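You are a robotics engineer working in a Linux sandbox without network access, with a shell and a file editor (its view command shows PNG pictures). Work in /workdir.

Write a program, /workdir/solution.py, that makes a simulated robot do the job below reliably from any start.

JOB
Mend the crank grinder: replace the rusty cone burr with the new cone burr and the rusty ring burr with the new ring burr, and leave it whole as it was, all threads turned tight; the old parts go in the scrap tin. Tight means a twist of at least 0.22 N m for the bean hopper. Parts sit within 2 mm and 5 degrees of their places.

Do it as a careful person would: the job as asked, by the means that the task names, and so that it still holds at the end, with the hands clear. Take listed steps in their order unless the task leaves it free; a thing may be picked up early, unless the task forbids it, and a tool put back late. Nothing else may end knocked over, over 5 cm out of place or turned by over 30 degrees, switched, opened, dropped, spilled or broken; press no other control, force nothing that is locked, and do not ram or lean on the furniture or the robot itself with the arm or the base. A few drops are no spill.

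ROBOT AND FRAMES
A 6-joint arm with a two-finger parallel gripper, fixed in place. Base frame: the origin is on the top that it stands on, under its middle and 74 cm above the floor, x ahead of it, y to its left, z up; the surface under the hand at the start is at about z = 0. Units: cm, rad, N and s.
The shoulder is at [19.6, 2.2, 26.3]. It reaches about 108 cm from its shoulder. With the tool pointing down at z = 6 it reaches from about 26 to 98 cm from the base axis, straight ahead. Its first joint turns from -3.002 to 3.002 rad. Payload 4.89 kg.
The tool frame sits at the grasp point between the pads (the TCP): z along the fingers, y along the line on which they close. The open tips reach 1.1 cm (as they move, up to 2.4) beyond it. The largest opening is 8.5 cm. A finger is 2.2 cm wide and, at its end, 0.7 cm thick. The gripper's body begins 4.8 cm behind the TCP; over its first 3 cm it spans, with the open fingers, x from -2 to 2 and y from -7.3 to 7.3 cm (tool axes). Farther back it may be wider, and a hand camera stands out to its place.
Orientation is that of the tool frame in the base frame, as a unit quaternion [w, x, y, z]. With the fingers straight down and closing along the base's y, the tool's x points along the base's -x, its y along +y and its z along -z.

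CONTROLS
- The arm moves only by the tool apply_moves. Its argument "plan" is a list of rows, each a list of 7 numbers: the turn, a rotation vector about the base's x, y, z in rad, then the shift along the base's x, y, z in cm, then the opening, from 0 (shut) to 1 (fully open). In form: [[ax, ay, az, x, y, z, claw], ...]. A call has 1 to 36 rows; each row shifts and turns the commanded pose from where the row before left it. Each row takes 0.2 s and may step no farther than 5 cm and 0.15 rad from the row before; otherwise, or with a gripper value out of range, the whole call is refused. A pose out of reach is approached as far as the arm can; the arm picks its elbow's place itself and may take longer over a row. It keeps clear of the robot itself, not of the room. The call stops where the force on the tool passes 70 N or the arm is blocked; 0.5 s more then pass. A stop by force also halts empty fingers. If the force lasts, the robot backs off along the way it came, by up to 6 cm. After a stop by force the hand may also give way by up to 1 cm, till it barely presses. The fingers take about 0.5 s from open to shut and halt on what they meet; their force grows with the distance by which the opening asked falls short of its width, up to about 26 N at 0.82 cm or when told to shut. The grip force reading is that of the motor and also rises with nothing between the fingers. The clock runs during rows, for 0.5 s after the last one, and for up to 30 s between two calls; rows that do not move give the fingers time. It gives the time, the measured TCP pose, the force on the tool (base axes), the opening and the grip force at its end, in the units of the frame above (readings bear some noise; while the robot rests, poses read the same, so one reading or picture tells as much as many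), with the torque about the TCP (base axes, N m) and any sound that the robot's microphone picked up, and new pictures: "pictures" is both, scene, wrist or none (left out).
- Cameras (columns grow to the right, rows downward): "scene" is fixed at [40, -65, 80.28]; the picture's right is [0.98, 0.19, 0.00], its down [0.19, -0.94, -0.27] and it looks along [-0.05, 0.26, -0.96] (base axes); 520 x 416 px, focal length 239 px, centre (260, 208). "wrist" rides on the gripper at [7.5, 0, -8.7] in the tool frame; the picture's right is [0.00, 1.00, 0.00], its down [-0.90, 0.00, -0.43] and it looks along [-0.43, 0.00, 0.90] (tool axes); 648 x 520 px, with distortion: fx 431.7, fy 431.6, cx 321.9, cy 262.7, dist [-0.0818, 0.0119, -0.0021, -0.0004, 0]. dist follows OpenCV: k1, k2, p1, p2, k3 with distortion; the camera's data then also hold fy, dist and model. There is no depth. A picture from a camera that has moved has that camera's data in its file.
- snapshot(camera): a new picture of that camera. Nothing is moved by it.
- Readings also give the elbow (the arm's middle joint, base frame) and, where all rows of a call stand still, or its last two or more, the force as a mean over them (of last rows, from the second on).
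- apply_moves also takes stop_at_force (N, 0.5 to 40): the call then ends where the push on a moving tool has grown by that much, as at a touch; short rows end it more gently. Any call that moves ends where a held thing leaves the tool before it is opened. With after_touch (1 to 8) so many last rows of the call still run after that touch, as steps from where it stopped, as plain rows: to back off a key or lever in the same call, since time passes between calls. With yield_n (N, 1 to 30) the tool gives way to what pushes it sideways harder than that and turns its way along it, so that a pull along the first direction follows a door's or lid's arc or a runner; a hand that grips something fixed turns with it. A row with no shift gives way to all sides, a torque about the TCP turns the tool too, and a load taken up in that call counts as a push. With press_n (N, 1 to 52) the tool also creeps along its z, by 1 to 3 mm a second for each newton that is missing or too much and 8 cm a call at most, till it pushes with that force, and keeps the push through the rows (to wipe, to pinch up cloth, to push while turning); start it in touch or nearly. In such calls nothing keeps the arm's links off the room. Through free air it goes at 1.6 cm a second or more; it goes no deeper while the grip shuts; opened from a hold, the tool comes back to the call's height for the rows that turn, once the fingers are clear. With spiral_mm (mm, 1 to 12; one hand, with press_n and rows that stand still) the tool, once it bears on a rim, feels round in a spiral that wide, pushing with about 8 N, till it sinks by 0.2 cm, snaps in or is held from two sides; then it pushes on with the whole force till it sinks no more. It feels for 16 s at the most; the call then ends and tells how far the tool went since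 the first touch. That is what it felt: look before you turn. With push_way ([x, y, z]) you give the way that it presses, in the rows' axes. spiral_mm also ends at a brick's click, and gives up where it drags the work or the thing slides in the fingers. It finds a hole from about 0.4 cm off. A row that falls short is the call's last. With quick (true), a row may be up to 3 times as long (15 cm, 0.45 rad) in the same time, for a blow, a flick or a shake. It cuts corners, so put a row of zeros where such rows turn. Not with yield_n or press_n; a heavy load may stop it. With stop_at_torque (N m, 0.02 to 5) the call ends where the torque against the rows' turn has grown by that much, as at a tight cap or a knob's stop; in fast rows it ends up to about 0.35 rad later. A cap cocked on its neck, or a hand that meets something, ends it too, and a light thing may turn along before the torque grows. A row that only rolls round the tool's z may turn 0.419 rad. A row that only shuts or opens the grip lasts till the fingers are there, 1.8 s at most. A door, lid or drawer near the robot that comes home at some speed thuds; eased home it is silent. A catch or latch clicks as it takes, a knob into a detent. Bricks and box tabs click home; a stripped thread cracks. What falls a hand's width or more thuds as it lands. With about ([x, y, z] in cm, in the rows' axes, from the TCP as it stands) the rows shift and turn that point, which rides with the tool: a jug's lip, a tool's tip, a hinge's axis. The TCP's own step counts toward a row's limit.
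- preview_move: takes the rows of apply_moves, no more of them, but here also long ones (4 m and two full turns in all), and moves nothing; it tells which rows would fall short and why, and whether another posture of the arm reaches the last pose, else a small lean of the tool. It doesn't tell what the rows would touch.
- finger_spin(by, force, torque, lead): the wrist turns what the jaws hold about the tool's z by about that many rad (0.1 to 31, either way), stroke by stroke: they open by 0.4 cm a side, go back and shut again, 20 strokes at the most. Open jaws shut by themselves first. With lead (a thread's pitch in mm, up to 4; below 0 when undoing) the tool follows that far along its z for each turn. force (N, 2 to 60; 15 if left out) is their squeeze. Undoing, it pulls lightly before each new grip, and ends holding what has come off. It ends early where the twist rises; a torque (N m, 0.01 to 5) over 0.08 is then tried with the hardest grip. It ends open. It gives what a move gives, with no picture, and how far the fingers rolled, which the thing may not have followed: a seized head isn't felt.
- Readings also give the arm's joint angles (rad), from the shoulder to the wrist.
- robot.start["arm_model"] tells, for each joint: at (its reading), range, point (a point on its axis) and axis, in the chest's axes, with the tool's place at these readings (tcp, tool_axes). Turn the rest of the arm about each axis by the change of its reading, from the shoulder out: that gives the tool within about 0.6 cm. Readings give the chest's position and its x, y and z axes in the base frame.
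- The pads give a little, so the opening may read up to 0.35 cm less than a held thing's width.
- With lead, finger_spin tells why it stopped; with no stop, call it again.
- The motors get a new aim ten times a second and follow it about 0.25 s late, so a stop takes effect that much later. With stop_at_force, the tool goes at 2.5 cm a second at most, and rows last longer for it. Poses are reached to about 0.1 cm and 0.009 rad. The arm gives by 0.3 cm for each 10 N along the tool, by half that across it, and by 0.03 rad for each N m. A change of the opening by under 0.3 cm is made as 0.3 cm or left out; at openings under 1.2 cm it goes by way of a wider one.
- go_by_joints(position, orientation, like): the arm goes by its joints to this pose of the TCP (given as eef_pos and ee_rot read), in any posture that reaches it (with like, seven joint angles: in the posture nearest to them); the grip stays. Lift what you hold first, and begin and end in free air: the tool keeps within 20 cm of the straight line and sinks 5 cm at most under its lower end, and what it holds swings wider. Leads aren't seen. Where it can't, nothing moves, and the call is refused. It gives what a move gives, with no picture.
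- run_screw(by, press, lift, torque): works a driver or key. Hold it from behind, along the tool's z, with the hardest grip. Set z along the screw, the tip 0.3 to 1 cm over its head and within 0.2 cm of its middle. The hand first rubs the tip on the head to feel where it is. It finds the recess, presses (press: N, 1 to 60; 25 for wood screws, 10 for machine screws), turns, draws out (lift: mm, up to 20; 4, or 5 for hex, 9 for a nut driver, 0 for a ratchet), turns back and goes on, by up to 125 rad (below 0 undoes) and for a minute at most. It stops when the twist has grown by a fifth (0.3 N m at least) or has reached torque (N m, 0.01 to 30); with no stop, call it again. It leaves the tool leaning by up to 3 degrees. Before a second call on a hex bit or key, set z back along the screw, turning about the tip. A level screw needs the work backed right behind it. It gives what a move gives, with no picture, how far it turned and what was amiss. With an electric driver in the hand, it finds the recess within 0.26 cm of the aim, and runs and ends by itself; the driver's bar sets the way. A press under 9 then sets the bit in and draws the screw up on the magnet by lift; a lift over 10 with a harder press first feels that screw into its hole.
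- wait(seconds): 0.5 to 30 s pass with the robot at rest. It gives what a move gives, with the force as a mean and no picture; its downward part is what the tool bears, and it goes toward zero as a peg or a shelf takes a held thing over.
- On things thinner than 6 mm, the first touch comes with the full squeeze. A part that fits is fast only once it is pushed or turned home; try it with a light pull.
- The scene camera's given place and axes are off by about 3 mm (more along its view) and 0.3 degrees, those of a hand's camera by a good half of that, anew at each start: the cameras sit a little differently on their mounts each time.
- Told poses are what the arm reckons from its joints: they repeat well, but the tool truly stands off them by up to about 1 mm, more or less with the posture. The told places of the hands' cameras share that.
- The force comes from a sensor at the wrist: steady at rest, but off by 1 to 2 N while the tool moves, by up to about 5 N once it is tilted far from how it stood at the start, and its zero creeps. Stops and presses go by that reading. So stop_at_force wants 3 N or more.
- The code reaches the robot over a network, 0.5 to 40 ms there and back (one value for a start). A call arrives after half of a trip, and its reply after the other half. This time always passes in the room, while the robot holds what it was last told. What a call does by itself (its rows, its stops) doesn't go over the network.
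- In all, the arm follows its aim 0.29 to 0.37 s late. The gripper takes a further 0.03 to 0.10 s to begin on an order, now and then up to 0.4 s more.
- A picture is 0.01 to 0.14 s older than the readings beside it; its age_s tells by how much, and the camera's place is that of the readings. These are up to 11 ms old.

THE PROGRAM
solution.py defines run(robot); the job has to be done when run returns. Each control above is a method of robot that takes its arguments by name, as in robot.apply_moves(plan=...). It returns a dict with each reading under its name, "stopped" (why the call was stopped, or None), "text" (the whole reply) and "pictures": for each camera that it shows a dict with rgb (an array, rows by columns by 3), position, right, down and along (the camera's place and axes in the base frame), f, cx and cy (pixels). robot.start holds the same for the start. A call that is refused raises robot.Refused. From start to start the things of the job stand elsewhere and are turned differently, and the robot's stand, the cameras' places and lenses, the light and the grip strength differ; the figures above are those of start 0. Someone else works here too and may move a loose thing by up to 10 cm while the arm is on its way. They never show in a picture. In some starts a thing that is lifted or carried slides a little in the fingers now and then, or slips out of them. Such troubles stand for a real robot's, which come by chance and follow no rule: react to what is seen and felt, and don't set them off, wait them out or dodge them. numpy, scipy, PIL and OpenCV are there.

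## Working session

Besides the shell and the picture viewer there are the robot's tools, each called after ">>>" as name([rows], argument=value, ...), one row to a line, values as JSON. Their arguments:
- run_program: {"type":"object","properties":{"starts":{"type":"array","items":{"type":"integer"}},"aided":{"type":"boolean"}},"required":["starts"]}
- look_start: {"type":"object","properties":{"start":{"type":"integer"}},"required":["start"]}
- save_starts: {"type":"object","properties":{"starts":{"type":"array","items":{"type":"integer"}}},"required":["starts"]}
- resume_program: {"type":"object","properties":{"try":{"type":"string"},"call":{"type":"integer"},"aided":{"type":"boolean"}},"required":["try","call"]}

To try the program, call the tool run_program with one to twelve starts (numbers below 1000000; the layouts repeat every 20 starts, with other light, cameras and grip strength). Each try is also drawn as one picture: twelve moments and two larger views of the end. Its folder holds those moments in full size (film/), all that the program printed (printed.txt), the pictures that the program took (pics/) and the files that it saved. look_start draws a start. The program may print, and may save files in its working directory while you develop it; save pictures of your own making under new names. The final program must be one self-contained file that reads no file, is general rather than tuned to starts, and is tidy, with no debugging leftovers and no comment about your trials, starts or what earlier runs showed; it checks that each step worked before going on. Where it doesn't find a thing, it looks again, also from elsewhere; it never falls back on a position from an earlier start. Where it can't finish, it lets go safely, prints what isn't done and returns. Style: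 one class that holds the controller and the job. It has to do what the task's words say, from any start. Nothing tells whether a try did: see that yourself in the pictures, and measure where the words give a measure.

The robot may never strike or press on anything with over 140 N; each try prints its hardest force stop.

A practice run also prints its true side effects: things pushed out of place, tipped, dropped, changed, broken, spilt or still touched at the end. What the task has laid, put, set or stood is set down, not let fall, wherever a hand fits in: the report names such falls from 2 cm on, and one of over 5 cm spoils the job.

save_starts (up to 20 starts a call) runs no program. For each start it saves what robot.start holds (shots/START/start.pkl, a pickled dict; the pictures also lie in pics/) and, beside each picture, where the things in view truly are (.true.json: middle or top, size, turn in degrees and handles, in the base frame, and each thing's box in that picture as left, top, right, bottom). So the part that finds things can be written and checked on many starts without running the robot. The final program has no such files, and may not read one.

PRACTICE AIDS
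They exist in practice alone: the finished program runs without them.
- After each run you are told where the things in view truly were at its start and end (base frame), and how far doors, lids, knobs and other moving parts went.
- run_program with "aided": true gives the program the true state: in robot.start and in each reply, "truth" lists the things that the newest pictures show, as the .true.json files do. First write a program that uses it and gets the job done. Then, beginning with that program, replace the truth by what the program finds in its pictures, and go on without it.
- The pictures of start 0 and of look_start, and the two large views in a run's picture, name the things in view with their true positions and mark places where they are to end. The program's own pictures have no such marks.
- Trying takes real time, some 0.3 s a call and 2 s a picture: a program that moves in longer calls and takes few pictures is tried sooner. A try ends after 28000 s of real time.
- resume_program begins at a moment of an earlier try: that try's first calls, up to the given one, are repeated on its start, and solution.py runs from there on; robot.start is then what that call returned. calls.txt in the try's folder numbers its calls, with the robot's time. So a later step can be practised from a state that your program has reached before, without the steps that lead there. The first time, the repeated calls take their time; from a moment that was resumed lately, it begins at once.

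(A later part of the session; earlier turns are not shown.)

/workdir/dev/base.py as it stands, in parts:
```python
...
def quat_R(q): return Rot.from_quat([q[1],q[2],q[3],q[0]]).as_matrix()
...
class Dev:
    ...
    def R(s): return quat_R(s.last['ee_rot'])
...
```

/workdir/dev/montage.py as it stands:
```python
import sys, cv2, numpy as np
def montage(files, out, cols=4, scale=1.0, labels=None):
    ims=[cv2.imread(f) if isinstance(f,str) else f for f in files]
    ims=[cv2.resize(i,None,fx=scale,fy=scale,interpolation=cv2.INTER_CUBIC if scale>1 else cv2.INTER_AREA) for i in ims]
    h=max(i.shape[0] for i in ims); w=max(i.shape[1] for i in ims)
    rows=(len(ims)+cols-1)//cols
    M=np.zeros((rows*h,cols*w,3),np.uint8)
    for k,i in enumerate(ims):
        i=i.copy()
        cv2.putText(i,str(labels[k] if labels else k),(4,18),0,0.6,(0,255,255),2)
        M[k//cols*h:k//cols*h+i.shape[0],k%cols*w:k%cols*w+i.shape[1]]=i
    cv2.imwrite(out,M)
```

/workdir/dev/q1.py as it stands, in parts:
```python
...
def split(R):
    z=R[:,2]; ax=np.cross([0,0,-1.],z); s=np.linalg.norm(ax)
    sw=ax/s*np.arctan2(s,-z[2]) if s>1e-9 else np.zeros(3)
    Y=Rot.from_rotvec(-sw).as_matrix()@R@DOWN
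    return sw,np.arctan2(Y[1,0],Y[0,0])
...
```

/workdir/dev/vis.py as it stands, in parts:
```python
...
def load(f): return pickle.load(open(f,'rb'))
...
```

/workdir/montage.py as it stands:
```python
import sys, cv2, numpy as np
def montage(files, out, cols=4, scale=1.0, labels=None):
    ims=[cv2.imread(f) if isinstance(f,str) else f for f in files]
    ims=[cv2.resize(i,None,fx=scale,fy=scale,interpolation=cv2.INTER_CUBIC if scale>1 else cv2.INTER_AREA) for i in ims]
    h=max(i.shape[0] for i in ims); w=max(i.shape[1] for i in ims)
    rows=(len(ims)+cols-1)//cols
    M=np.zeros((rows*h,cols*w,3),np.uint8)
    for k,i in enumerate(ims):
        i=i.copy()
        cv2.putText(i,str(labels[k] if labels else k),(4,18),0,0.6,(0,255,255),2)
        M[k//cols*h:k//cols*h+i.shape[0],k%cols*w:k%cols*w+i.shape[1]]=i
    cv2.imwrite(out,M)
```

>>> run_program(starts=[0,1,3,4,5,6,7,8], aided=true)

```text
start 0: the program ran to its end; ended at 188 s after 29 calls; force stops 1, the hardest at 89 N; side effects: grinder hopper on the floor; picture: runs/012_start0/film.png
truly, at the start (base frame, cm): new cone burr middle [46.0, -25.3, 2.8], turned 102.0 degrees; new ring burr middle [38.3, -0.6, 2.6], turned -154.0 degrees; bean hopper middle [53.4, -18.7, 17.8], turned -45.0 degrees; scrap tin top [63.6, -33.2, 1.5], turned -45.0 degrees
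truly, at the end (base frame, cm): new cone burr middle [46.0, -25.3, 2.8], turned 102.0 degrees; new ring burr middle [38.3, -0.6, 2.6], turned -154.0 degrees; bean hopper middle [-11.6, -95.1, -71.0], turned -98.0 degrees; rusty cone burr middle [52.9, -19.0, 15.3], turned -45.0 degrees; rusty ring burr middle [52.8, -19.0, 15.1], turned -46.0 degrees; scrap tin top [63.6, -33.2, 1.5], turned -45.0 degrees; crank grinder middle [53.9, -17.9, 8.3], turned -45.0 degrees; grinder crank middle [62.0, -20.0, 8.1], turned to -0.2 degrees (shut 0.0, open 360.0); grinder repair board middle [54.1, -18.0, 0.6], turned -45.0 degrees; scrap tin middle [63.6, -33.2, 2.2], turned -45.0 degrees
truly, parts that move: grinder crank turns from 0 (shut) to 360 (open) degrees: 0 at the start, -0.2 to 0 on the way, -0.2 at the end; vacuum jar lid turns from 0 (shut) to 100 (open) degrees: 0 at the start, 0 to 0 on the way, 0 at the end
thread and is still held']
   CHANGE park 140.6 bean hopper [ 74.6 -22.3  24.1] -> [ 74.5 -22.1   5.1] rel [ 0.011 -0.001  1.91 ] -> [-0.105  0.197 11.871] tilt 0 w 0.0 stopped in row 4: the held thing left the tool; the commanded pose is now the measured one None
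  !park t 140.6 p [74.65, -22.33, 16.97] q [-0.003, -0.384, 0.923, 0.002] F [-0.3, -0.1, 0.7] T [0.0, -0.05, 0.0] w 0.0 g 20.9 ['heard: thud', 'stopped in row 4: the held thing left the tool; the commanded pose is now the measured one']
parked t 148.2 p [74.76, -22.34, 7.22] q [-0.002, -0.385, 0.923, 0.002] F [-0.3, 0.6, 2.3] T [-0.09, -0.07, 0.01] w 0.0 g 21.1 ['stopped in row 36: the force on the tool changed by as much as was asked; the commanded pose now lies on the r']
   CHANGE park 156.0 bean hopper [ 74.5 -22.1   5.1] -> [ 74.7 -22.3   5.1] rel [0.008 0.343 2.122] -> [-0.055  0.061  2.57 ] tilt 0 w 2.28 None None
  !rusty ring burr t 169.2 p [53.35, -18.77, 21.21] q [0.002, 0.383, 0.924, -0.001] F [-1.1, 0.9, 4.8] T [0.1, 0.14, -0.04] w 2.28 g 0.0 ['stops so far: 1, the hardest at 89 N', 'stopped in row 8: the force on the tool passed its limit at 89 N (the readings are from after the stop); the c']
LOST rusty ring burr t 172.8 p [53.36, -18.75, 22.0] q [0.001, 0.383, 0.924, 0.0] F [-0.2, 0.0, 0.0] T [0.0, -0.04, -0.01] w 0.0 g 20.6 ['mean force: [-0.29, 0.08, -0.03]', 'stops so far: 1, the hardest at 89 N']
   CHANGE lost 180.0 bean hopper [ 53.4 -18.7  18.7] -> [ 48.9 -38.9   4.1] rel [0.015 0.072 3.3  ] -> [-10.863 -17.374  26.002] tilt 87 w 8.53 None None
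   CHANGE lost 180.0 rusty cone burr [ 53.4 -18.7  15.3] -> [ 52.9 -19.   15.3] rel [ 0.091 -0.024 14.62 ] -> [ 0.309 -0.496 14.699] tilt 0 w 8.53 None None
   CHANGE lost 180.0 rusty ring burr [ 53.4 -18.7  15.1] -> [ 52.8 -19.   15.1] rel [0.031 0.073 6.9  ] -> [ 0.381 -0.566 14.898] tilt 0 w 8.53 None None
   CHANGE lost 180.0 crank grinder [ 54.4 -17.7   8.3] -> [ 53.9 -17.9   8.3] rel [ 0.065  1.489 13.699] -> [ 0.43   0.999 21.696] tilt 0 w 8.53 None None
   CHANGE lost 183.0 bean hopper [ 48.9 -38.9   4.1] -> [  8.3 -36.7   2.2] rel [-10.863 -17.374  26.002] -> [-39.248 -28.318  33.909] tilt 65 w 8.53 None None
   CHANGE lost 188.4 bean hopper [  8.3 -36.7   2.2] -> [-11.6 -95.1 -71. ] rel [-39.248 -28.318  33.909] -> [100.798  -0.567 106.47 ] tilt 90 w 8.53 None None
{'name': 'rusty ring burr', 'centre': [52.8, -19.0, 15.1], 'size': [5.1, 4.3, 3.0], 'yaw': -46.0, 'tilt': 0, 'foot_top_z': [13.6, 16.6]}
real 181.65956211090088

start 1: the program ran to its end; ended at 150 s after 19 calls; force stops 0; side effects: none; picture: runs/012_start1/film.png
truly, at the start (base frame, cm): new cone burr middle [71.6, -17.4, 2.8], turned 154.0 degrees; new ring burr middle [85.4, -29.4, 1.6], turned -4.0 degrees; bean hopper middle [59.0, -24.5, 17.8], turned 180.0 degrees; scrap tin top [41.5, -21.5, 1.5], turned 180.0 degrees
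truly, at the end (base frame, cm): new cone burr middle [71.6, -17.4, 2.8], turned 154.0 degrees; new ring burr middle [85.4, -29.4, 1.6], turned -4.0 degrees; bean hopper middle [44.3, -35.4, 5.1], turned 161.0 degrees; rusty cone burr middle [59.0, -24.5, 15.3], turned -180.0 degrees; rusty ring burr middle [59.0, -24.5, 15.1], turned -180.0 degrees; scrap tin top [41.5, -21.5, 1.5], turned 180.0 degrees; crank grinder middle [59.0, -26.0, 8.3], turned -180.0 degrees; grinder crank middle [51.9, -30.3, 8.1], turned to 0.0 degrees (shut 0.0, open 360.0); grinder repair board middle [59.0, -25.5, 0.6], turned 180.0 degrees; scrap tin middle [41.5, -21.5, 2.2], turned 180.0 degrees
truly, parts that move: grinder crank turns from 0 (shut) to 360 (open) degrees: 0 at the start, 0 to 0 on the way, 0 at the end
spin t 99.1 p [58.93, -24.43, 20.34] q [0.002, 0.822, -0.57, -0.006] F [0.0, -0.4, -0.2] T [0.06, 0.0, 0.0] w 7.29 g 0.0 ['mean force: [0.14, -0.46, -0.03]', 'fingers rolled: -15.184', 'strokes: 6']
spin t 132.1 p [58.94, -24.38, 21.08] q [0.001, 0.821, -0.571, -0.005] F [-1.1, 0.0, -0.8] T [0.0, -0.15, 0.0] w 5.89 g 35.5 ['fingers rolled: -6.283', 'strokes: 3', 'stopped: it has come off its thread and is still held']
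   CHANGE park 139.3 bean hopper [ 59.  -24.5  24.2] -> [ 44.3 -35.4   5.1] rel [ 0.147 -0.028  1.859] -> [ 0.437  1.678 20.913] tilt 0 w 0.0 stopped in row 25: the held thing left the tool; the commanded pose is now the measured one None
  !park t 139.3 p [42.75, -36.26, 26.01] q [0.0, 0.616, 0.787, 0.001] F [0.4, 0.2, -0.2] T [-0.03, 0.09, 0.01] w 0.0 g 28.0 ['heard: thud', 'stopped in row 25: the held thing left the tool; the commanded pose is now the measured one']
LOST bean hopper t 139.3 p [42.75, -36.26, 26.01] q [0.0, 0.616, 0.787, 0.001] F [0.4, 0.2, -0.2] T [-0.03, 0.09, 0.01] w 0.0 g 28.0 ['heard: thud', 'stopped in row 25: the held thing left the tool; the commanded pose is now the measured one']
{'name': 'bean hopper', 'centre': [44.3, -35.4, 5.1], 'size': [5.9, 5.9, 8.0], 'yaw': 161.0, 'tilt': 0, 'foot_top_z': [1.1, 9.1]}
real 134.39474511146545

start 3: the program ran to its end; ended at 383 s after 94 calls; force stops 0; side effects: none; picture: runs/012_start3/film.png
truly, at the start (base frame, cm): new cone burr middle [35.5, -33.7, 2.8], turned 176.0 degrees; new ring burr middle [18.7, -39.7, 2.6], turned -26.0 degrees; bean hopper middle [29.5, -56.0, 17.8], turned -90.0 degrees; rusty cone burr middle [29.5, -56.0, 15.3], turned -90.0 degrees; rusty ring burr middle [29.5, -56.0, 15.1], turned -90.0 degrees; scrap tin top [26.5, -73.5, 1.5], turned -90.0 degrees
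truly, at the end (base frame, cm): new cone burr middle [29.4, -55.9, 15.3], turned -150.0 degrees; new ring burr middle [29.5, -55.9, 15.1], turned -90.0 degrees; bean hopper middle [29.4, -55.9, 17.8], turned -58.0 degrees; rusty cone burr middle [29.5, -73.5, 3.2], turned -1.0 degrees; rusty ring burr middle [23.1, -73.5, 3.0], turned 0.0 degrees; scrap tin top [26.5, -73.5, 1.5], turned -90.0 degrees; crank grinder middle [30.9, -55.9, 8.3], turned -91.0 degrees; grinder crank middle [35.1, -63.1, 8.1], turned to -0.0 degrees (shut 0.0, open 360.0); grinder repair board middle [30.5, -56.0, 0.6], turned -90.0 degrees; scrap tin middle [26.5, -73.5, 2.2], turned -90.0 degrees
truly, parts that move: grinder crank turns from 0 (shut) to 360 (open) degrees: 0 at the start, 0 to 0 on the way, -0 at the end
 tool changed by as much as was asked; the commanded pose now lies on the ro']
scrapped t 162.7 p [23.17, -73.45, 5.12] q [-0.003, 0.004, 1.0, -0.002] F [0.2, -0.5, 0.4] T [0.07, 0.02, 0.01] w 4.31 g 30.0 ['stopped in row 10: the force on the tool changed by as much as was asked; the commanded pose now lies on the r']
scrapped t 185.8 p [29.5, -73.51, 5.83] q [0.002, 0.0, 1.0, 0.001] F [-0.2, -0.3, 0.9] T [-0.02, -0.03, 0.03] w 1.61 g 29.5 ['stopped in row 8: the force on the tool changed by as much as was asked; the commanded pose now lies on the ro']
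   CHANGE new cone burr 210.7 new cone burr [ 35.5 -33.7   2.8] -> [ 34.2 -40.9   2.8] rel [-0.062  0.192 19.229] -> [-7.227 -1.22   7.235] tilt 0 w 4.03 None None
grasp t 225.4 p [34.2, -40.89, 5.4] q [-0.002, 0.706, 0.708, 0.0] F [-0.7, 0.0, 0.6] T [0.08, -0.07, 0.02] w 1.55 g 29.6 ['mean force: [-0.76, -0.16, 0.65]']
insert t 237.3 p [29.48, -55.97, 17.84] q [-0.003, 0.566, 0.825, 0.001] F [-0.2, 0.3, 4.3] T [0.18, -0.03, 0.02] w 1.55 g 30.0 ['mean force: [-0.33, 0.49, 4.31]']
    {'name': 'new cone burr', 'centre': [29.5, -56.0, 15.3], 'size': [2.8, 2.8, 3.4], 'yaw': -150.0, 'tilt': 0, 'foot_top_z': [13.6, 17.0]}
grasp t 265.0 p [18.72, -39.67, 4.68] q [-0.004, 0.705, 0.709, 0.001] F [-0.2, -0.1, 0.6] T [0.08, -0.04, 0.02] w 4.31 g 29.2 ['mean force: [-0.09, -0.11, 0.71]']
insert t 277.9 p [29.5, -55.98, 17.21] q [-0.001, 0.974, 0.227, 0.004] F [0.2, 0.4, -1.5] T [-0.04, 0.02, 0.01] w 4.31 g 29.0 ['mean force: [-1.13, 0.82, 3.46]', 'stopped in row 27: the force on the tool changed by as much as was asked; the commanded pose now lies on the r']
    {'name': 'new ring burr', 'centre': [29.5, -56.0, 15.1], 'size': [5.1, 4.3, 3.0], 'yaw': -90.0, 'tilt': 0, 'foot_top_z': [13.6, 16.6]}
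on neck t 308.8 p [29.46, -55.86, 20.37] q [0.001, 0.643, 0.766, 0.0] F [-1.3, 0.2, -0.3] T [-0.03, -0.1, 0.02] w 5.89 g 29.7 ['stopped in row 25: the force on the tool changed by as much as was asked; the commanded pose now lies on the r']
    {'name': 'bean hopper', 'centre': [29.5, -55.9, 18.7], 'size': [5.9, 5.9, 8.0], 'yaw': -88.0, 'tilt': 0, 'foot_top_z': [14.7, 22.7]}
spin t 374.0 p [29.44, -55.89, 19.68] q [0.002, 0.906, -0.423, -0.003] F [0.5, 0.1, -0.5] T [0.0, 0.07, 0.02] w 7.32 g 0.1 ['mean force: [0.54, 0.08, -0.54]', 'fingers rolled: 18.326', 'strokes: 7']
    {'name': 'bean hopper', 'centre': [29.4, -55.9, 17.8], 'size': [5.9, 5.9, 8.0], 'yaw': -58.0, 'tilt': 0, 'foot_top_z': [13.8, 21.8]}
real 340.69232988357544

start 4: the program ran to its end; ended at 381 s after 90 calls; force stops 0; side effects: none; picture: runs/012_start4/film.png
truly, at the start (base frame, cm): new cone burr middle [48.5, -23.1, 2.8], turned -85.0 degrees; new ring burr middle [56.9, -2.7, 2.6], turned 167.0 degrees; bean hopper middle [60.5, -18.8, 17.8], turned -45.0 degrees; scrap tin top [70.7, -33.2, 1.5], turned -45.0 degrees
truly, at the end (base frame, cm): new cone burr middle [60.3, -18.7, 15.3], turned -166.0 degrees; new ring burr middle [60.3, -18.7, 15.1], turned 135.0 degrees; bean hopper middle [60.4, -18.7, 17.8], turned -13.0 degrees; rusty cone burr middle [72.8, -31.1, 3.2], turned 45.0 degrees; rusty ring burr middle [68.4, -35.6, 3.0], turned 45.0 degrees; scrap tin top [70.7, -33.3, 1.5], turned -45.0 degrees; crank grinder middle [61.4, -17.7, 8.3], turned -45.0 degrees; grinder crank middle [69.5, -19.7, 8.1], turned to 0.0 degrees (shut 0.0, open 360.0); grinder repair board middle [61.2, -18.0, 0.6], turned -45.0 degrees; scrap tin middle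 [70.7, -33.3, 2.2], turned -45.0 degrees
truly, parts that move: grinder crank turns from 0 (shut) to 360 (open) degrees: 0 at the start, 0 to 0 on the way, 0 at the end
 and is still held']
parked t 143.3 p [81.66, -22.38, 7.04] q [-0.001, -0.383, 0.924, 0.002] F [0.5, -0.6, 2.2] T [0.12, 0.09, 0.0] w 5.92 g 28.0 ['stopped in row 10: the force on the tool changed by as much as was asked; the commanded pose now lies on the r']
scrapped t 167.8 p [68.41, -35.6, 5.18] q [-0.001, -0.383, 0.924, -0.002] F [0.4, -0.5, 1.2] T [0.07, 0.05, 0.0] w 4.32 g 27.8 ['stopped in row 10: the force on the tool changed by as much as was asked; the commanded pose now lies on the r']
scrapped t 191.2 p [72.79, -31.17, 5.81] q [0.0, -0.383, 0.924, 0.0] F [1.0, -1.3, 1.4] T [0.16, 0.12, 0.0] w 1.6 g 28.0 ['stopped in row 9: the force on the tool changed by as much as was asked; the commanded pose now lies on the ro']
grasp t 220.7 p [48.55, -23.09, 5.39] q [0.002, -0.384, 0.924, 0.001] F [0.2, -0.6, 1.4] T [0.09, 0.08, 0.0] w 1.57 g 28.2 ['mean force: [0.12, -0.63, 1.33]']
insert t 233.1 p [60.45, -18.79, 17.88] q [0.001, 0.3, 0.954, -0.001] F [0.4, -0.6, 1.5] T [0.02, 0.03, 0.0] w 1.57 g 28.1 ['mean force: [-0.66, -0.37, 5.73]', 'stopped in row 24: the force on the tool changed by as much as was asked; the commanded pose now lies on the r']
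    {'name': 'new cone burr', 'centre': [60.4, -18.7, 15.3], 'size': [2.8, 2.8, 3.4], 'yaw': -166.0, 'tilt': 0, 'foot_top_z': [13.6, 17.0]}
grasp t 261.6 p [56.9, -2.67, 4.74] q [0.002, 0.383, 0.924, -0.001] F [0.5, -1.4, 1.3] T [0.22, 0.15, 0.0] w 4.32 g 26.9 ['mean force: [0.46, -1.07, 1.27]']
insert t 274.5 p [60.43, -18.75, 17.23] q [0.0, 0.623, 0.782, 0.0] F [-0.2, 0.2, 6.1] T [0.16, 0.35, -0.02] w 4.32 g 27.6 ['mean force: [0.18, -0.31, 4.56]']
    {'name': 'new ring burr', 'centre': [60.4, -18.7, 15.1], 'size': [5.1, 4.3, 3.0], 'yaw': 135.0, 'tilt': 0, 'foot_top_z': [13.6, 16.6]}
on neck t 306.2 p [60.44, -18.77, 20.38] q [-0.001, 0.279, 0.96, -0.001] F [1.0, -2.0, -1.5] T [0.26, 0.03, 0.0] w 5.92 g 27.7 ['stopped in row 26: the force on the tool changed by as much as was asked; the commanded pose now lies on the r']
    {'name': 'bean hopper', 'centre': [60.4, -18.8, 18.7], 'size': [5.9, 5.9, 8.0], 'yaw': -44.0, 'tilt': 0, 'foot_top_z': [14.7, 22.7]}
spin t 372.1 p [60.38, -18.78, 19.56] q [0.004, 1.0, -0.018, 0.0] F [0.9, -0.7, 0.7] T [0.13, 0.13, 0.01] w 7.33 g 0.2 ['mean force: [0.61, -0.59, 0.73]', 'fingers rolled: 18.326', 'strokes: 7']
    {'name': 'bean hopper', 'centre': [60.4, -18.7, 17.8], 'size': [5.9, 5.9, 8.0], 'yaw': -13.0, 'tilt': 0, 'foot_top_z': [13.8, 21.8]}
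real 343.0228316783905

start 5: the program ran to its end; ended at 273 s after 74 calls; force stops 0; side effects: none; picture: runs/012_start5/film.png
truly, at the start (base frame, cm): new cone burr middle [19.5, -29.6, 2.8], turned -136.0 degrees; new ring burr middle [17.4, -38.6, 2.6], turned 102.0 degrees; bean hopper middle [29.5, -51.0, 17.8], turned -90.0 degrees; rusty cone burr middle [29.5, -51.0, 15.3], turned -90.0 degrees; rusty ring burr middle [29.5, -51.0, 15.1], turned -90.0 degrees; scrap tin top [26.5, -68.5, 1.5], turned -90.0 degrees; crank grinder middle [31.0, -51.0, 8.3], turned -90.0 degrees; grinder crank middle [35.3, -58.1, 8.1], turned to 0.0 degrees (shut 0.0, open 360.0); grinder repair board middle [30.5, -51.0, 0.6], turned -90.0 degrees; scrap tin middle [26.5, -68.5, 2.2], turned -90.0 degrees
truly, at the end (base frame, cm): new cone burr middle [29.5, -51.0, 15.3], turned -150.0 degrees; new ring burr middle [17.1, -38.1, 2.6], turned 99.0 degrees; bean hopper middle [42.2, -68.5, 5.1], turned -8.0 degrees; rusty cone burr middle [29.4, -68.6, 3.2], turned 0.0 degrees; rusty ring burr middle [23.1, -68.6, 3.0], turned 0.0 degrees; scrap tin top [26.5, -68.5, 1.5], turned -90.0 degrees; crank grinder middle [31.0, -51.0, 8.3], turned -90.0 degrees; grinder crank middle [35.3, -58.1, 8.1], turned to 0.0 degrees (shut 0.0, open 360.0); grinder repair board middle [30.5, -51.0, 0.6], turned -90.0 degrees; scrap tin middle [26.5, -68.5, 2.2], turned -90.0 degrees
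truly, parts that move: grinder crank turns from 0 (shut) to 360 (open) degrees: 0 at the start, 0 to 0 on the way, 0 at the end; vacuum jar lid turns from 0 (shut) to 100 (open) degrees: 0 at the start, 0 to 0 on the way, 0 at the end; vacuum pump knob slides from 0 (shut) to 30 (open) mm: -0 at the start, -0 to -0 on the way, -0 at the end
2, -0.583, 0.813, -0.009] F [-0.1, 0.7, -1.5] T [-0.11, -0.01, 0.0] w 5.93 g 40.7 ['fingers rolled: -6.283', 'strokes: 3', 'stopped: it has come off its thread and is still held']
parked t 140.5 p [42.05, -68.45, 7.02] q [0.0, -0.002, 1.0, 0.002] F [0.2, -0.1, 0.8] T [-0.02, 0.05, 0.01] w 5.88 g 39.8 ['stopped in row 9: the force on the tool changed by as much as was asked; the commanded pose now lies on the ro']
scrapped t 165.1 p [23.21, -68.54, 5.13] q [0.001, 0.0, 1.0, -0.002] F [0.3, -0.1, 0.2] T [-0.06, 0.03, 0.01] w 4.32 g 40.2 ['stopped in row 11: the force on the tool changed by as much as was asked; the commanded pose now lies on the r']
scrapped t 188.4 p [29.49, -68.51, 5.83] q [-0.001, 0.003, 1.0, 0.001] F [0.2, -0.3, 0.7] T [0.03, 0.01, 0.01] w 1.61 g 40.6 ['stopped in row 9: the force on the tool changed by as much as was asked; the commanded pose now lies on the ro']
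grasp t 218.7 p [19.38, -29.58, 5.46] q [-0.001, 0.706, 0.708, -0.001] F [0.2, -0.3, 0.0] T [0.06, 0.05, 0.02] w 1.56 g 40.7 ['mean force: [0.17, -0.47, -0.03]']
insert t 231.5 p [29.5, -50.99, 17.9] q [-0.002, 0.792, 0.611, -0.002] F [0.4, -0.5, 0.9] T [0.11, 0.11, 0.02] w 1.56 g 40.5 ['mean force: [0.11, 1.59, 6.58]', 'stopped in row 24: the force on the tool changed by as much as was asked; the commanded pose now lies on the r']
    {'name': 'new cone burr', 'centre': [29.5, -51.0, 15.3], 'size': [2.8, 2.8, 3.4], 'yaw': -150.0, 'tilt': 0, 'foot_top_z': [13.6, 17.0]}
grasp t 259.3 p [17.39, -38.58, 4.7] q [-0.002, 0.707, 0.707, -0.001] F [-0.1, 0.3, -0.7] T [-0.03, 0.0, -0.01] w 4.32 g 41.2 ['mean force: [-0.15, -0.04, -0.43]']
   CHANGE new ring burr 260.9 new ring burr [ 17.4 -38.5   2.6] -> [ 17.1 -38.1   2.6] rel [0.077 0.019 2.1  ] -> [ 0.543 -0.277 11.579] tilt 0 w 2.91 stopped in row 6: the held thing left the tool; the commanded pose is now the measured one None
  !new ring burr t 260.9 p [17.41, -38.61, 14.18] q [0.0, 0.707, 0.707, -0.002] F [-0.1, 0.1, -0.8] T [0.0, -0.02, -0.01] w 2.91 g 3.0 ['stopped in row 6: the held thing left the tool; the commanded pose is now the measured one']
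LOST new ring burr t 260.9 p [17.41, -38.61, 14.18] q [0.0, 0.707, 0.707, -0.002] F [-0.1, 0.1, -0.8] T [0.0, -0.02, -0.01] w 2.91 g 3.0 ['stopped in row 6: the held thing left the tool; the commanded pose is now the measured one']
{'name': 'new ring burr', 'centre': [17.1, -38.1, 2.6], 'size': [5.1, 4.3, 3.0], 'yaw': 99.0, 'tilt': 0, 'foot_top_z': [1.1, 4.1]}
real 236.77466249465942

start 6: the program ran to its end; ended at 387 s after 90 calls; force stops 0; side effects: none; picture: runs/012_start6/film.png
truly, at the start (base frame, cm): new cone burr middle [42.9, -48.2, 2.8], turned 64.0 degrees; new ring burr middle [36.2, -44.7, 2.6], turned 70.0 degrees; bean hopper middle [29.5, -56.0, 17.8], turned -90.0 degrees; rusty cone burr middle [29.5, -56.0, 15.3], turned -90.0 degrees; rusty ring burr middle [29.5, -56.0, 15.1], turned -90.0 degrees; scrap tin top [26.5, -73.5, 1.5], turned -90.0 degrees
truly, at the end (base frame, cm): new cone burr middle [29.5, -55.9, 15.3], turned 150.0 degrees; new ring burr middle [29.5, -56.0, 15.1], turned 89.0 degrees; bean hopper middle [29.4, -55.9, 17.8], turned -58.0 degrees; rusty cone burr middle [29.5, -73.5, 3.2], turned -7.0 degrees; rusty ring burr middle [23.3, -73.5, 3.0], turned 0.0 degrees; scrap tin top [26.5, -73.5, 1.5], turned -90.0 degrees; crank grinder middle [30.9, -55.9, 8.3], turned -90.0 degrees; grinder crank middle [35.2, -63.1, 8.1], turned to 0.0 degrees (shut 0.0, open 360.0); grinder repair board middle [30.5, -56.0, 0.6], turned -90.0 degrees; scrap tin middle [26.5, -73.5, 2.2], turned -90.0 degrees
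truly, parts that move: grinder crank turns from 0 (shut) to 360 (open) degrees: 0 at the start, 0 to 0 on the way, 0 at the end; vacuum jar lid turns from 0 (shut) to 100 (open) degrees: 0 at the start, 0 to 0 on the way, 0 at the end; vacuum pump knob slides from 0 (shut) to 30 (open) mm: -0 at the start, -0 to -0 on the way, -0 at the end
ed in row 9: the force on the tool changed by as much as was asked; the commanded pose now lies on the ro']
scrapped t 173.8 p [23.2, -73.58, 5.13] q [0.0, 0.001, 1.0, 0.0] F [0.2, -0.2, 1.3] T [-0.04, 0.02, 0.01] w 4.32 g 32.4 ['stopped in row 11: the force on the tool changed by as much as was asked; the commanded pose now lies on the r']
scrapped t 197.2 p [29.47, -73.49, 5.83] q [0.001, 0.002, 1.0, -0.001] F [-0.4, -0.4, 1.4] T [-0.02, -0.04, -0.02] w 1.6 g 32.6 ['stopped in row 9: the force on the tool changed by as much as was asked; the commanded pose now lies on the ro']
grasp t 229.6 p [42.96, -48.15, 5.44] q [0.0, 1.0, 0.002, -0.001] F [-0.2, 0.3, 0.6] T [-0.02, -0.02, -0.03] w 1.6 g 32.8 ['mean force: [-0.3, 0.05, 0.86]']
insert t 242.0 p [29.48, -55.95, 17.94] q [0.0, 0.732, 0.681, 0.001] F [-1.1, 0.4, 1.0] T [-0.05, -0.13, -0.02] w 1.6 g 32.8 ['mean force: [-1.38, 2.06, 7.39]', 'stopped in row 24: the force on the tool changed by as much as was asked; the commanded pose now lies on the r']
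    {'name': 'new cone burr', 'centre': [29.5, -56.0, 15.3], 'size': [2.8, 2.8, 3.4], 'yaw': 150.0, 'tilt': 0, 'foot_top_z': [13.6, 17.0]}
grasp t 269.8 p [36.17, -44.64, 4.79] q [0.001, 0.706, 0.708, 0.0] F [-0.5, 0.8, 0.6] T [-0.08, -0.02, -0.01] w 4.29 g 32.6 ['mean force: [-0.35, 0.25, 0.44]']
insert t 282.5 p [29.47, -55.97, 17.26] q [0.001, 0.574, 0.819, 0.001] F [-0.4, 2.4, 5.6] T [0.08, -0.1, 0.06] w 4.29 g 32.6 ['mean force: [-0.3, 1.22, 3.14]']
    {'name': 'new ring burr', 'centre': [29.5, -56.0, 15.1], 'size': [5.1, 4.3, 3.0], 'yaw': 89.0, 'tilt': 0, 'foot_top_z': [13.6, 16.6]}
on neck t 312.3 p [29.49, -56.08, 20.36] q [0.0, 0.641, 0.768, -0.001] F [0.6, 0.6, 0.3] T [-0.09, 0.08, 0.0] w 5.89 g 32.9 ['stopped in row 25: the force on the tool changed by as much as was asked; the commanded pose now lies on the r']
    {'name': 'bean hopper', 'centre': [29.5, -55.9, 18.7], 'size': [5.9, 5.9, 8.0], 'yaw': -88.0, 'tilt': 0, 'foot_top_z': [14.7, 22.7]}
   CHANGE hopper 378.1 bean hopper [ 29.5 -55.9  18.7] -> [ 29.4 -55.9  17.8] rel [0.177 0.045 1.66 ] -> [-0.01 -0.01  1.86] tilt 0 w 7.3 None None
spin t 378.1 p [29.42, -55.92, 19.66] q [0.001, 0.906, -0.423, -0.006] F [0.0, 0.0, -0.4] T [0.03, 0.01, -0.02] w 7.3 g 0.1 ['mean force: [-0.1, 0.17, -0.51]', 'fingers rolled: 18.326', 'strokes: 7']
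    {'name': 'bean hopper', 'centre': [29.4, -55.9, 17.8], 'size': [5.9, 5.9, 8.0], 'yaw': -58.0, 'tilt': 0, 'foot_top_z': [13.8, 21.8]}
real 352.07332015037537

start 7: the program ran to its end; ended at 253 s after 59 calls; force stops 0; side effects: none; picture: runs/012_start7/film.png
truly, at the start (base frame, cm): new cone burr middle [49.0, -65.8, 2.8], turned 95.0 degrees; new ring burr middle [34.0, -53.1, 2.6], turned 49.0 degrees; bean hopper middle [24.4, -59.0, 17.8], turned 135.0 degrees; rusty cone burr middle [24.4, -59.0, 15.3], turned 135.0 degrees; rusty ring burr middle [24.4, -59.0, 15.1], turned 135.0 degrees; scrap tin top [14.2, -44.5, 1.5], turned 135.0 degrees; grinder crank middle [15.3, -58.1, 8.1], turned to 0.0 degrees (shut 0.0, open 360.0); crank grinder middle [23.3, -60.1, 8.3], turned 135.0 degrees
truly, at the end (base frame, cm): new cone burr middle [44.3, -64.5, 2.8], turned 122.0 degrees; new ring burr middle [34.0, -53.1, 2.6], turned 49.0 degrees; bean hopper middle [3.2, -55.4, 5.1], turned 85.0 degrees; rusty cone burr middle [11.9, -46.6, 3.2], turned 45.0 degrees; rusty ring burr middle [16.4, -42.2, 3.0], turned 46.0 degrees; scrap tin top [14.1, -44.5, 1.5], turned 135.0 degrees; crank grinder middle [23.4, -60.1, 8.3], turned 135.0 degrees; grinder crank middle [15.3, -58.1, 8.1], turned to 0.0 degrees (shut 0.0, open 360.0); grinder repair board middle [23.7, -59.7, 0.6], turned 135.0 degrees; scrap tin middle [14.1, -44.5, 2.2], turned 135.0 degrees
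truly, parts that move: grinder crank turns from 0 (shut) to 360 (open) degrees: 0 at the start, 0 to 0 on the way, 0 at the end; vacuum jar lid turns from 0 (shut) to 100 (open) degrees: 0 at the start, 0 to 0 on the way, 0 at the end
spin t 94.4 p [24.39, -59.0, 20.18] q [0.002, -0.535, 0.845, -0.001] F [-0.6, 0.3, 0.6] T [-0.05, -0.11, 0.0] w 7.31 g 0.1 ['mean force: [-0.46, 0.45, 0.75]', 'fingers rolled: -12.06', 'strokes: 6']
spin t 141.1 p [24.47, -58.96, 21.25] q [0.0, -0.535, 0.845, 0.004] F [-0.4, 0.3, -0.2] T [-0.06, -0.06, 0.0] w 5.91 g 30.3 ['fingers rolled: -9.425', 'strokes: 4', 'stopped: it has come off its thread and is still held']
parked t 153.2 p [3.2, -55.48, 7.11] q [0.001, 0.924, 0.384, 0.0] F [-0.9, -0.1, 2.2] T [0.0, -0.18, 0.0] w 5.91 g 30.6 ['stopped in row 9: the force on the tool changed by as much as was asked; the commanded pose now lies on the ro']
scrapped t 178.0 p [16.4, -42.17, 5.12] q [-0.001, 0.923, 0.384, 0.002] F [-0.8, 0.0, 1.1] T [-0.05, -0.18, -0.01] w 4.31 g 31.2 ['stopped in row 11: the force on the tool changed by as much as was asked; the commanded pose now lies on the r']
scrapped t 201.5 p [11.93, -46.64, 5.85] q [0.0, 0.925, 0.381, -0.001] F [-0.6, -0.5, 1.3] T [0.0, -0.07, 0.02] w 1.6 g 30.3 ['stopped in row 8: the force on the tool changed by as much as was asked; the commanded pose now lies on the ro']
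grasp t 236.3 p [49.14, -65.77, 5.41] q [0.0, 0.924, -0.384, 0.0] F [-1.0, 0.4, 0.4] T [-0.06, -0.14, 0.01] w 1.57 g 31.4 ['mean force: [-1.01, 0.36, 0.5]']
   CHANGE new cone burr 241.2 new cone burr [ 49.  -65.7  19.4] -> [ 44.3 -64.5   2.8] rel [-0.092  0.05   2.57 ] -> [ 2.428  0.825 19.197] tilt 0 w 0.0 stopped in row 7: the held thing left the tool; the commanded pose is now the measured one None
  !new cone burr t 241.2 p [41.8, -63.74, 21.99] q [0.001, 1.0, 0.021, 0.001] F [-1.2, -0.4, 0.4] T [0.05, -0.18, 0.0] w 0.0 g 17.5 ['heard: thud', 'stopped in row 7: the held thing left the tool; the commanded pose is now the measured one']
LOST new cone burr t 241.2 p [41.8, -63.74, 21.99] q [0.001, 1.0, 0.021, 0.001] F [-1.2, -0.4, 0.4] T [0.05, -0.18, 0.0] w 0.0 g 17.5 ['heard: thud', 'stopped in row 7: the held thing left the tool; the commanded pose is now the measured one']
{'name': 'new cone burr', 'centre': [44.3, -64.5, 2.8], 'size': [2.8, 2.8, 3.4], 'yaw': 122.0, 'tilt': 0, 'foot_top_z': [1.1, 4.5]}
real 224.1217565536499

start 8: the program ran to its end; ended at 365 s after 90 calls; force stops 0; side effects: none; picture: runs/012_start8/film.png
truly, at the start (base frame, cm): new cone burr middle [28.6, -42.0, 2.8], turned 161.0 degrees; new ring burr middle [12.6, -37.3, 2.6], turned 157.0 degrees; bean hopper middle [19.5, -56.0, 17.8], turned -90.0 degrees; rusty cone burr middle [19.5, -56.0, 15.3], turned -90.0 degrees; rusty ring burr middle [19.5, -56.0, 15.1], turned -90.0 degrees; scrap tin top [16.5, -73.5, 1.5], turned -90.0 degrees
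truly, at the end (base frame, cm): new cone burr middle [19.5, -56.0, 15.3], turned 150.0 degrees; new ring burr middle [19.5, -56.0, 15.1], turned 90.0 degrees; bean hopper middle [19.5, -56.0, 17.8], turned -59.0 degrees; rusty cone burr middle [19.6, -73.5, 3.2], turned 0.0 degrees; rusty ring burr middle [13.2, -73.6, 3.0], turned -180.0 degrees; scrap tin top [16.5, -73.5, 1.5], turned -90.0 degrees; crank grinder middle [21.0, -56.0, 8.3], turned -90.0 degrees; grinder crank middle [25.2, -63.1, 8.1], turned to 0.0 degrees (shut 0.0, open 360.0); grinder repair board middle [20.5, -56.0, 0.6], turned -90.0 degrees; scrap tin middle [16.5, -73.5, 2.2], turned -90.0 degrees
truly, parts that move: grinder crank turns from 0 (shut) to 360 (open) degrees: 0 at the start, 0 to 0 on the way, 0 at the end
, 1.5] T [0.01, -0.03, 0.01] w 5.92 g 36.4 ['stopped in row 9: the force on the tool changed by as much as was asked; the commanded pose now lies on the ro']
scrapped t 159.4 p [13.2, -73.57, 5.14] q [-0.002, 1.0, 0.001, 0.001] F [0.1, 0.1, 0.8] T [-0.02, 0.02, 0.0] w 4.32 g 35.3 ['stopped in row 11: the force on the tool changed by as much as was asked; the commanded pose now lies on the r']
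scrapped t 181.8 p [19.51, -73.5, 5.86] q [-0.001, 0.002, 1.0, 0.0] F [0.3, 0.0, 0.8] T [0.03, 0.08, 0.01] w 1.59 g 35.7 ['stopped in row 8: the force on the tool changed by as much as was asked; the commanded pose now lies on the ro']
grasp t 210.8 p [28.61, -42.02, 5.38] q [0.001, 0.707, 0.708, 0.001] F [0.1, 0.2, 1.0] T [0.04, 0.04, 0.01] w 1.56 g 36.1 ['mean force: [0.21, 0.33, 1.43]']
insert t 222.5 p [19.44, -56.0, 17.88] q [0.004, 0.772, 0.635, -0.002] F [0.1, 0.1, 1.1] T [0.02, 0.0, 0.0] w 1.56 g 35.8 ['stopped in row 23: the force on the tool changed by as much as was asked; the commanded pose now lies on the r']
    {'name': 'new cone burr', 'centre': [19.5, -56.0, 15.3], 'size': [2.8, 2.8, 3.4], 'yaw': 150.0, 'tilt': 0, 'foot_top_z': [13.6, 17.0]}
grasp t 249.5 p [12.66, -37.3, 4.77] q [0.0, 0.706, 0.708, 0.001] F [0.8, 0.3, 0.4] T [0.01, 0.12, 0.01] w 4.28 g 35.7 ['mean force: [0.43, 0.12, 0.62]']
insert t 262.4 p [19.43, -56.04, 17.25] q [0.0, 0.98, 0.2, 0.002] F [0.5, 1.4, 4.8] T [-0.03, 0.06, 0.0] w 4.28 g 35.7 ['mean force: [0.39, 0.99, 4.26]']
    {'name': 'new ring burr', 'centre': [19.5, -56.0, 15.1], 'size': [5.1, 4.3, 3.0], 'yaw': 90.0, 'tilt': 0, 'foot_top_z': [13.6, 16.6]}
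on neck t 293.2 p [19.42, -56.01, 20.33] q [0.0, 0.707, 0.708, -0.001] F [0.5, -0.2, 0.7] T [0.04, 0.0, -0.01] w 5.92 g 34.9 ['stopped in row 25: the force on the tool changed by as much as was asked; the commanded pose now lies on the r']
    {'name': 'bean hopper', 'centre': [19.5, -56.0, 18.7], 'size': [5.9, 5.9, 8.0], 'yaw': -90.0, 'tilt': 0, 'foot_top_z': [14.7, 22.7]}
   CHANGE hopper 356.9 bean hopper [ 19.5 -56.   18.7] -> [ 19.5 -56.   17.8] rel [0.012 0.082 1.63 ] -> [ 0.065 -0.055  1.889] tilt 0 w 7.28 None None
spin t 356.9 p [19.45, -55.98, 19.69] q [0.002, 0.866, -0.499, -0.008] F [0.7, -0.1, -0.2] T [0.03, 0.1, 0.0] w 7.28 g 0.0 ['mean force: [0.45, -0.24, -0.09]', 'fingers rolled: 18.326', 'strokes: 7']
    {'name': 'bean hopper', 'centre': [19.5, -56.0, 17.8], 'size': [5.9, 5.9, 8.0], 'yaw': -59.0, 'tilt': 0, 'foot_top_z': [13.8, 21.8]}
real 314.3985776901245
```

```bash
cd /workdir; cat > dev/slides.py <<'E'
import sys,glob
from vis import *
for d in sys.argv[1:]:
    try: L=load(d+'/log.pkl')
    except Exception: continue
    prev={}
    for r in L:
        if 'eef_pos' not in r: continue
        p=np.array(r['eef_pos']); R=quat_R(r['ee_rot'])
        cur={}
        for t in r.get('truth') or []:
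            if 'size' in t and 'centre' in t and ('burr' in t['name'] or 'hopper' in t['name']):
                rel=(np.array(t['centre'])-p)@R
                if np.linalg.norm(rel)<4.5 and r['grip_force']>10 and r['width']>1:
                    yaw=(t['yaw']-np.degrees(np.arctan2(R[1,0],R[0,0])))
                    cur[t['name']]=(rel,t['tilt'],yaw)
                    o=prev.get(t['name'])
                    if o and r['call']=='apply_moves' and t['centre'][2]>0 and (np.linalg.norm(o[0]-rel)>0.17 or abs(o[1]-t['tilt'])>1) and not(t['name'].startswith(('rusty cone','new cone')) and r['width']>2) and not('ring' in t['name'] and r['width']>5):
                        print(d,r['tag'],r['time'],t['name'],o[0].round(2),'->',rel.round(2),'tilt',o[1],t['tilt'],'dyaw',round((yaw-o[2]+180)%360-180),r['width'],r['stopped'] and r['stopped'][:40])
        prev=cur
E
./py dev/slides.py runs/012_*; ls runs/012_start3/pics | head -20; ls runs/012_start3/pics | wc -l; ./py -c "
from vis import *
L=load('runs/012_start3/log.pkl')
print([(i,list(r['pictures'])) for i,r in enumerate(L) if r['pictures']][:12])
for s in (0,1,5,7):
  L=load(f'runs/012_start{s}/log.pkl')
  for i,r in enumerate(L):
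    if r['stopped'] and 'left the tool' in r['stopped']:
        for q in L[i-3:i+1]: print(s,q['time'],q['call'],q['eef_pos'],q['width'],q['grip_force'],len(q['kw'].get('plan',[])))
        print(r.keys())
"
```

```text
runs/012_start5 park 136.1 bean hopper [ 0.04 -0.01  1.83] -> [-0.16 -0.11  1.9 ] tilt 2 0 dyaw 2 5.88 None
runs/012_start5 rusty ring burr 159.4 rusty ring burr [-0.   -0.03  2.17] -> [ 0.16 -0.11  2.11] tilt 0 0 dyaw 0 4.32 None
000_scene.json
000_scene.png
000_wrist.json
000_wrist.png
001_wrist.json
001_wrist.png
002_wrist.json
002_wrist.png
004_wrist.json
004_wrist.png
005_wrist.json
005_wrist.png
007_wrist.json
007_wrist.png
008_wrist.json
008_wrist.png
010_wrist.json
010_wrist.png
020_wrist.json
020_wrist.png
112
[(0, ['scene', 'wrist']), (1, ['wrist']), (2, ['wrist']), (3, ['wrist']), (4, ['wrist']), (5, ['wrist']), (6, ['wrist']), (7, ['wrist']), (14, ['wrist']), (15, ['wrist']), (19, ['wrist']), (20, ['wrist'])]
0 134.7 finger_spin [53.32, -18.78, 21.13] 5.92 24.3 0
0 136.3 apply_moves [53.28, -18.75, 26.01] 5.92 24.5 5
0 139.5 apply_moves [74.61, -22.29, 26.01] 5.92 25.0 13
0 140.6 apply_moves [74.65, -22.33, 16.97] 0.0 20.9 6
dict_keys(['stopped', 'text', 'time', 'eef_pos', 'ee_rot', 'contact_force', 'ft_torque', 'width', 'grip_force', 'joint angles', 'elbow', "joints allow a turn about the tool's z of", 'chest position', 'chest axes', 'heard', 'stopped in row 4', 'truth', 'pictures', 'call', 'kw', 'tag'])
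1 99.1 finger_spin [58.93, -24.43, 20.34] 7.29 0.0 0
1 132.1 finger_spin [58.94, -24.38, 21.08] 5.89 35.5 0
1 133.8 apply_moves [58.94, -24.38, 26.06] 5.89 35.5 5
1 139.3 apply_moves [42.75, -36.26, 26.01] 0.0 28.0 28
dict_keys(['stopped', 'text', 'time', 'eef_pos', 'ee_rot', 'contact_force', 'ft_torque', 'width', 'grip_force', 'joint angles', 'elbow', "joints allow a turn about the tool's z of", 'chest position', 'chest axes', 'heard', 'stopped in row 25', 'truth', 'pictures', 'call', 'kw', 'tag'])
5 256.1 apply_moves [17.39, -38.62, 4.7] 6.81 0.1 8
5 258.1 apply_moves [17.39, -38.59, 4.71] 4.32 40.4 1
5 259.3 apply_moves [17.39, -38.58, 4.7] 4.32 41.2 3
5 260.9 apply_moves [17.41, -38.61, 14.18] 2.91 3.0 11
dict_keys(['stopped', 'text', 'time', 'eef_pos', 'ee_rot', 'contact_force', 'ft_torque', 'width', 'grip_force', 'joint angles', 'elbow', "joints allow a turn about the tool's z of", 'chest position', 'chest axes', 'stopped in row 6', 'truth', 'pictures', 'call', 'kw', 'tag'])
7 235.0 apply_moves [49.14, -65.77, 5.41] 1.57 30.7 1
7 236.3 apply_moves [49.14, -65.77, 5.41] 1.57 31.4 3
7 239.3 apply_moves [49.1, -65.73, 21.97] 1.57 30.6 11
7 241.2 apply_moves [41.8, -63.74, 21.99] 0.0 17.5 23
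dict_keys(['stopped', 'text', 'time', 'eef_pos', 'ee_rot', 'contact_force', 'ft_torque', 'width', 'grip_force', 'joint angles', 'elbow', "joints allow a turn about the tool's z of", 'chest position', 'chest axes', 'heard', 'stopped in row 7', 'truth', 'pictures', 'call', 'kw', 'tag'])
```

```bash
cd /workdir; mkdir -p src; cat > dev/data.py <<'E'
import glob, pickle, cv2, numpy as np, os
def records(d):
    """log records of a run; pictures load lazily through pic(rec,cam)"""
    L=pickle.load(open(d+'/log.pkl','rb'))
    files={c:sorted(glob.glob(f'{d}/pics/*_{c}.png'),key=lambda f:int(os.path.basename(f).split('_')[0])) for c in ('wrist','scene')}
    k={'wrist':0,'scene':0}; last=None; true={}
    for i,r in enumerate(L):
        r['i']=i
        if 'eef_pos' in r: last=r
        r['state']=last
        for t in r.get('truth') or []:
            if 'centre' in t: true[t['name']]=t
        r['true']=dict(true); r['now']={t['name']:t for t in r.get('truth') or [] if 'centre' in t}
        for c,p in r['pictures'].items():
            p['file']=files[c][k[c]] if k[c]<len(files[c]) else None; k[c]+=1
    return L
def pic(r,c='wrist'):
    p=dict(r['pictures'][c]); p['rgb']=cv2.imread(p['file'])[:,:,::-1].copy(); return p
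E
./py -c "
from data import *
from vis import *
from montage import *
L=records('runs/012_start3')
R=[r for r in L if 'wrist' in r['pictures']]
print(len(R),len(glob.glob('runs/012_start3/pics/*wrist.png')))
S=R[1:8]+R[28:33]
montage([pic(r)['rgb'][:,:,::-1] for r in S],'view/a.png',4,0.72,[str(r['i'])+r['tag'] for r in S])
print([(r['i'],r['tag']) for r in R])
"
```

```text
54 54
[(0, ''), (1, 'first'), (2, 'calib'), (3, 'calib'), (4, 'calib'), (5, 'calib'), (6, 'survey'), (7, 'survey'), (14, 'park'), (15, 'park'), (19, 'park'), (20, 'rusty ring burr'), (22, 'rusty ring burr'), (24, 'rusty ring burr'), (25, 'rusty ring burr'), (26, 'rusty ring burr'), (28, 'rusty ring burr'), (31, 'rusty ring burr'), (32, 'rusty cone burr'), (34, 'rusty cone burr'), (36, 'rusty cone burr'), (37, 'rusty cone burr'), (38, 'rusty cone burr'), (40, 'rusty cone burr'), (43, 'rusty cone burr'), (45, 'seat new cone burr'), (46, 'new cone burr'), (47, 'new cone burr'), (50, 'new cone burr'), (54, 'new cone burr'), (55, 'new cone burr'), (57, 'new cone burr'), (58, 'new cone burr'), (59, 'new cone burr'), (61, 'new cone burr'), (63, 'new cone burr'), (65, 'seat new ring burr'), (66, 'new ring burr'), (67, 'new ring burr'), (70, 'new ring burr'), (71, 'new ring burr'), (73, 'new ring burr'), (74, 'new ring burr'), (75, 'new ring burr'), (77, 'new ring burr'), (79, 'new ring burr'), (81, 'hopper'), (83, 'hopper'), (84, 'hopper'), (86, 'hopper'), (87, 'hopper'), (88, 'hopper'), (90, 'hopper'), (94, 'end')]
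```

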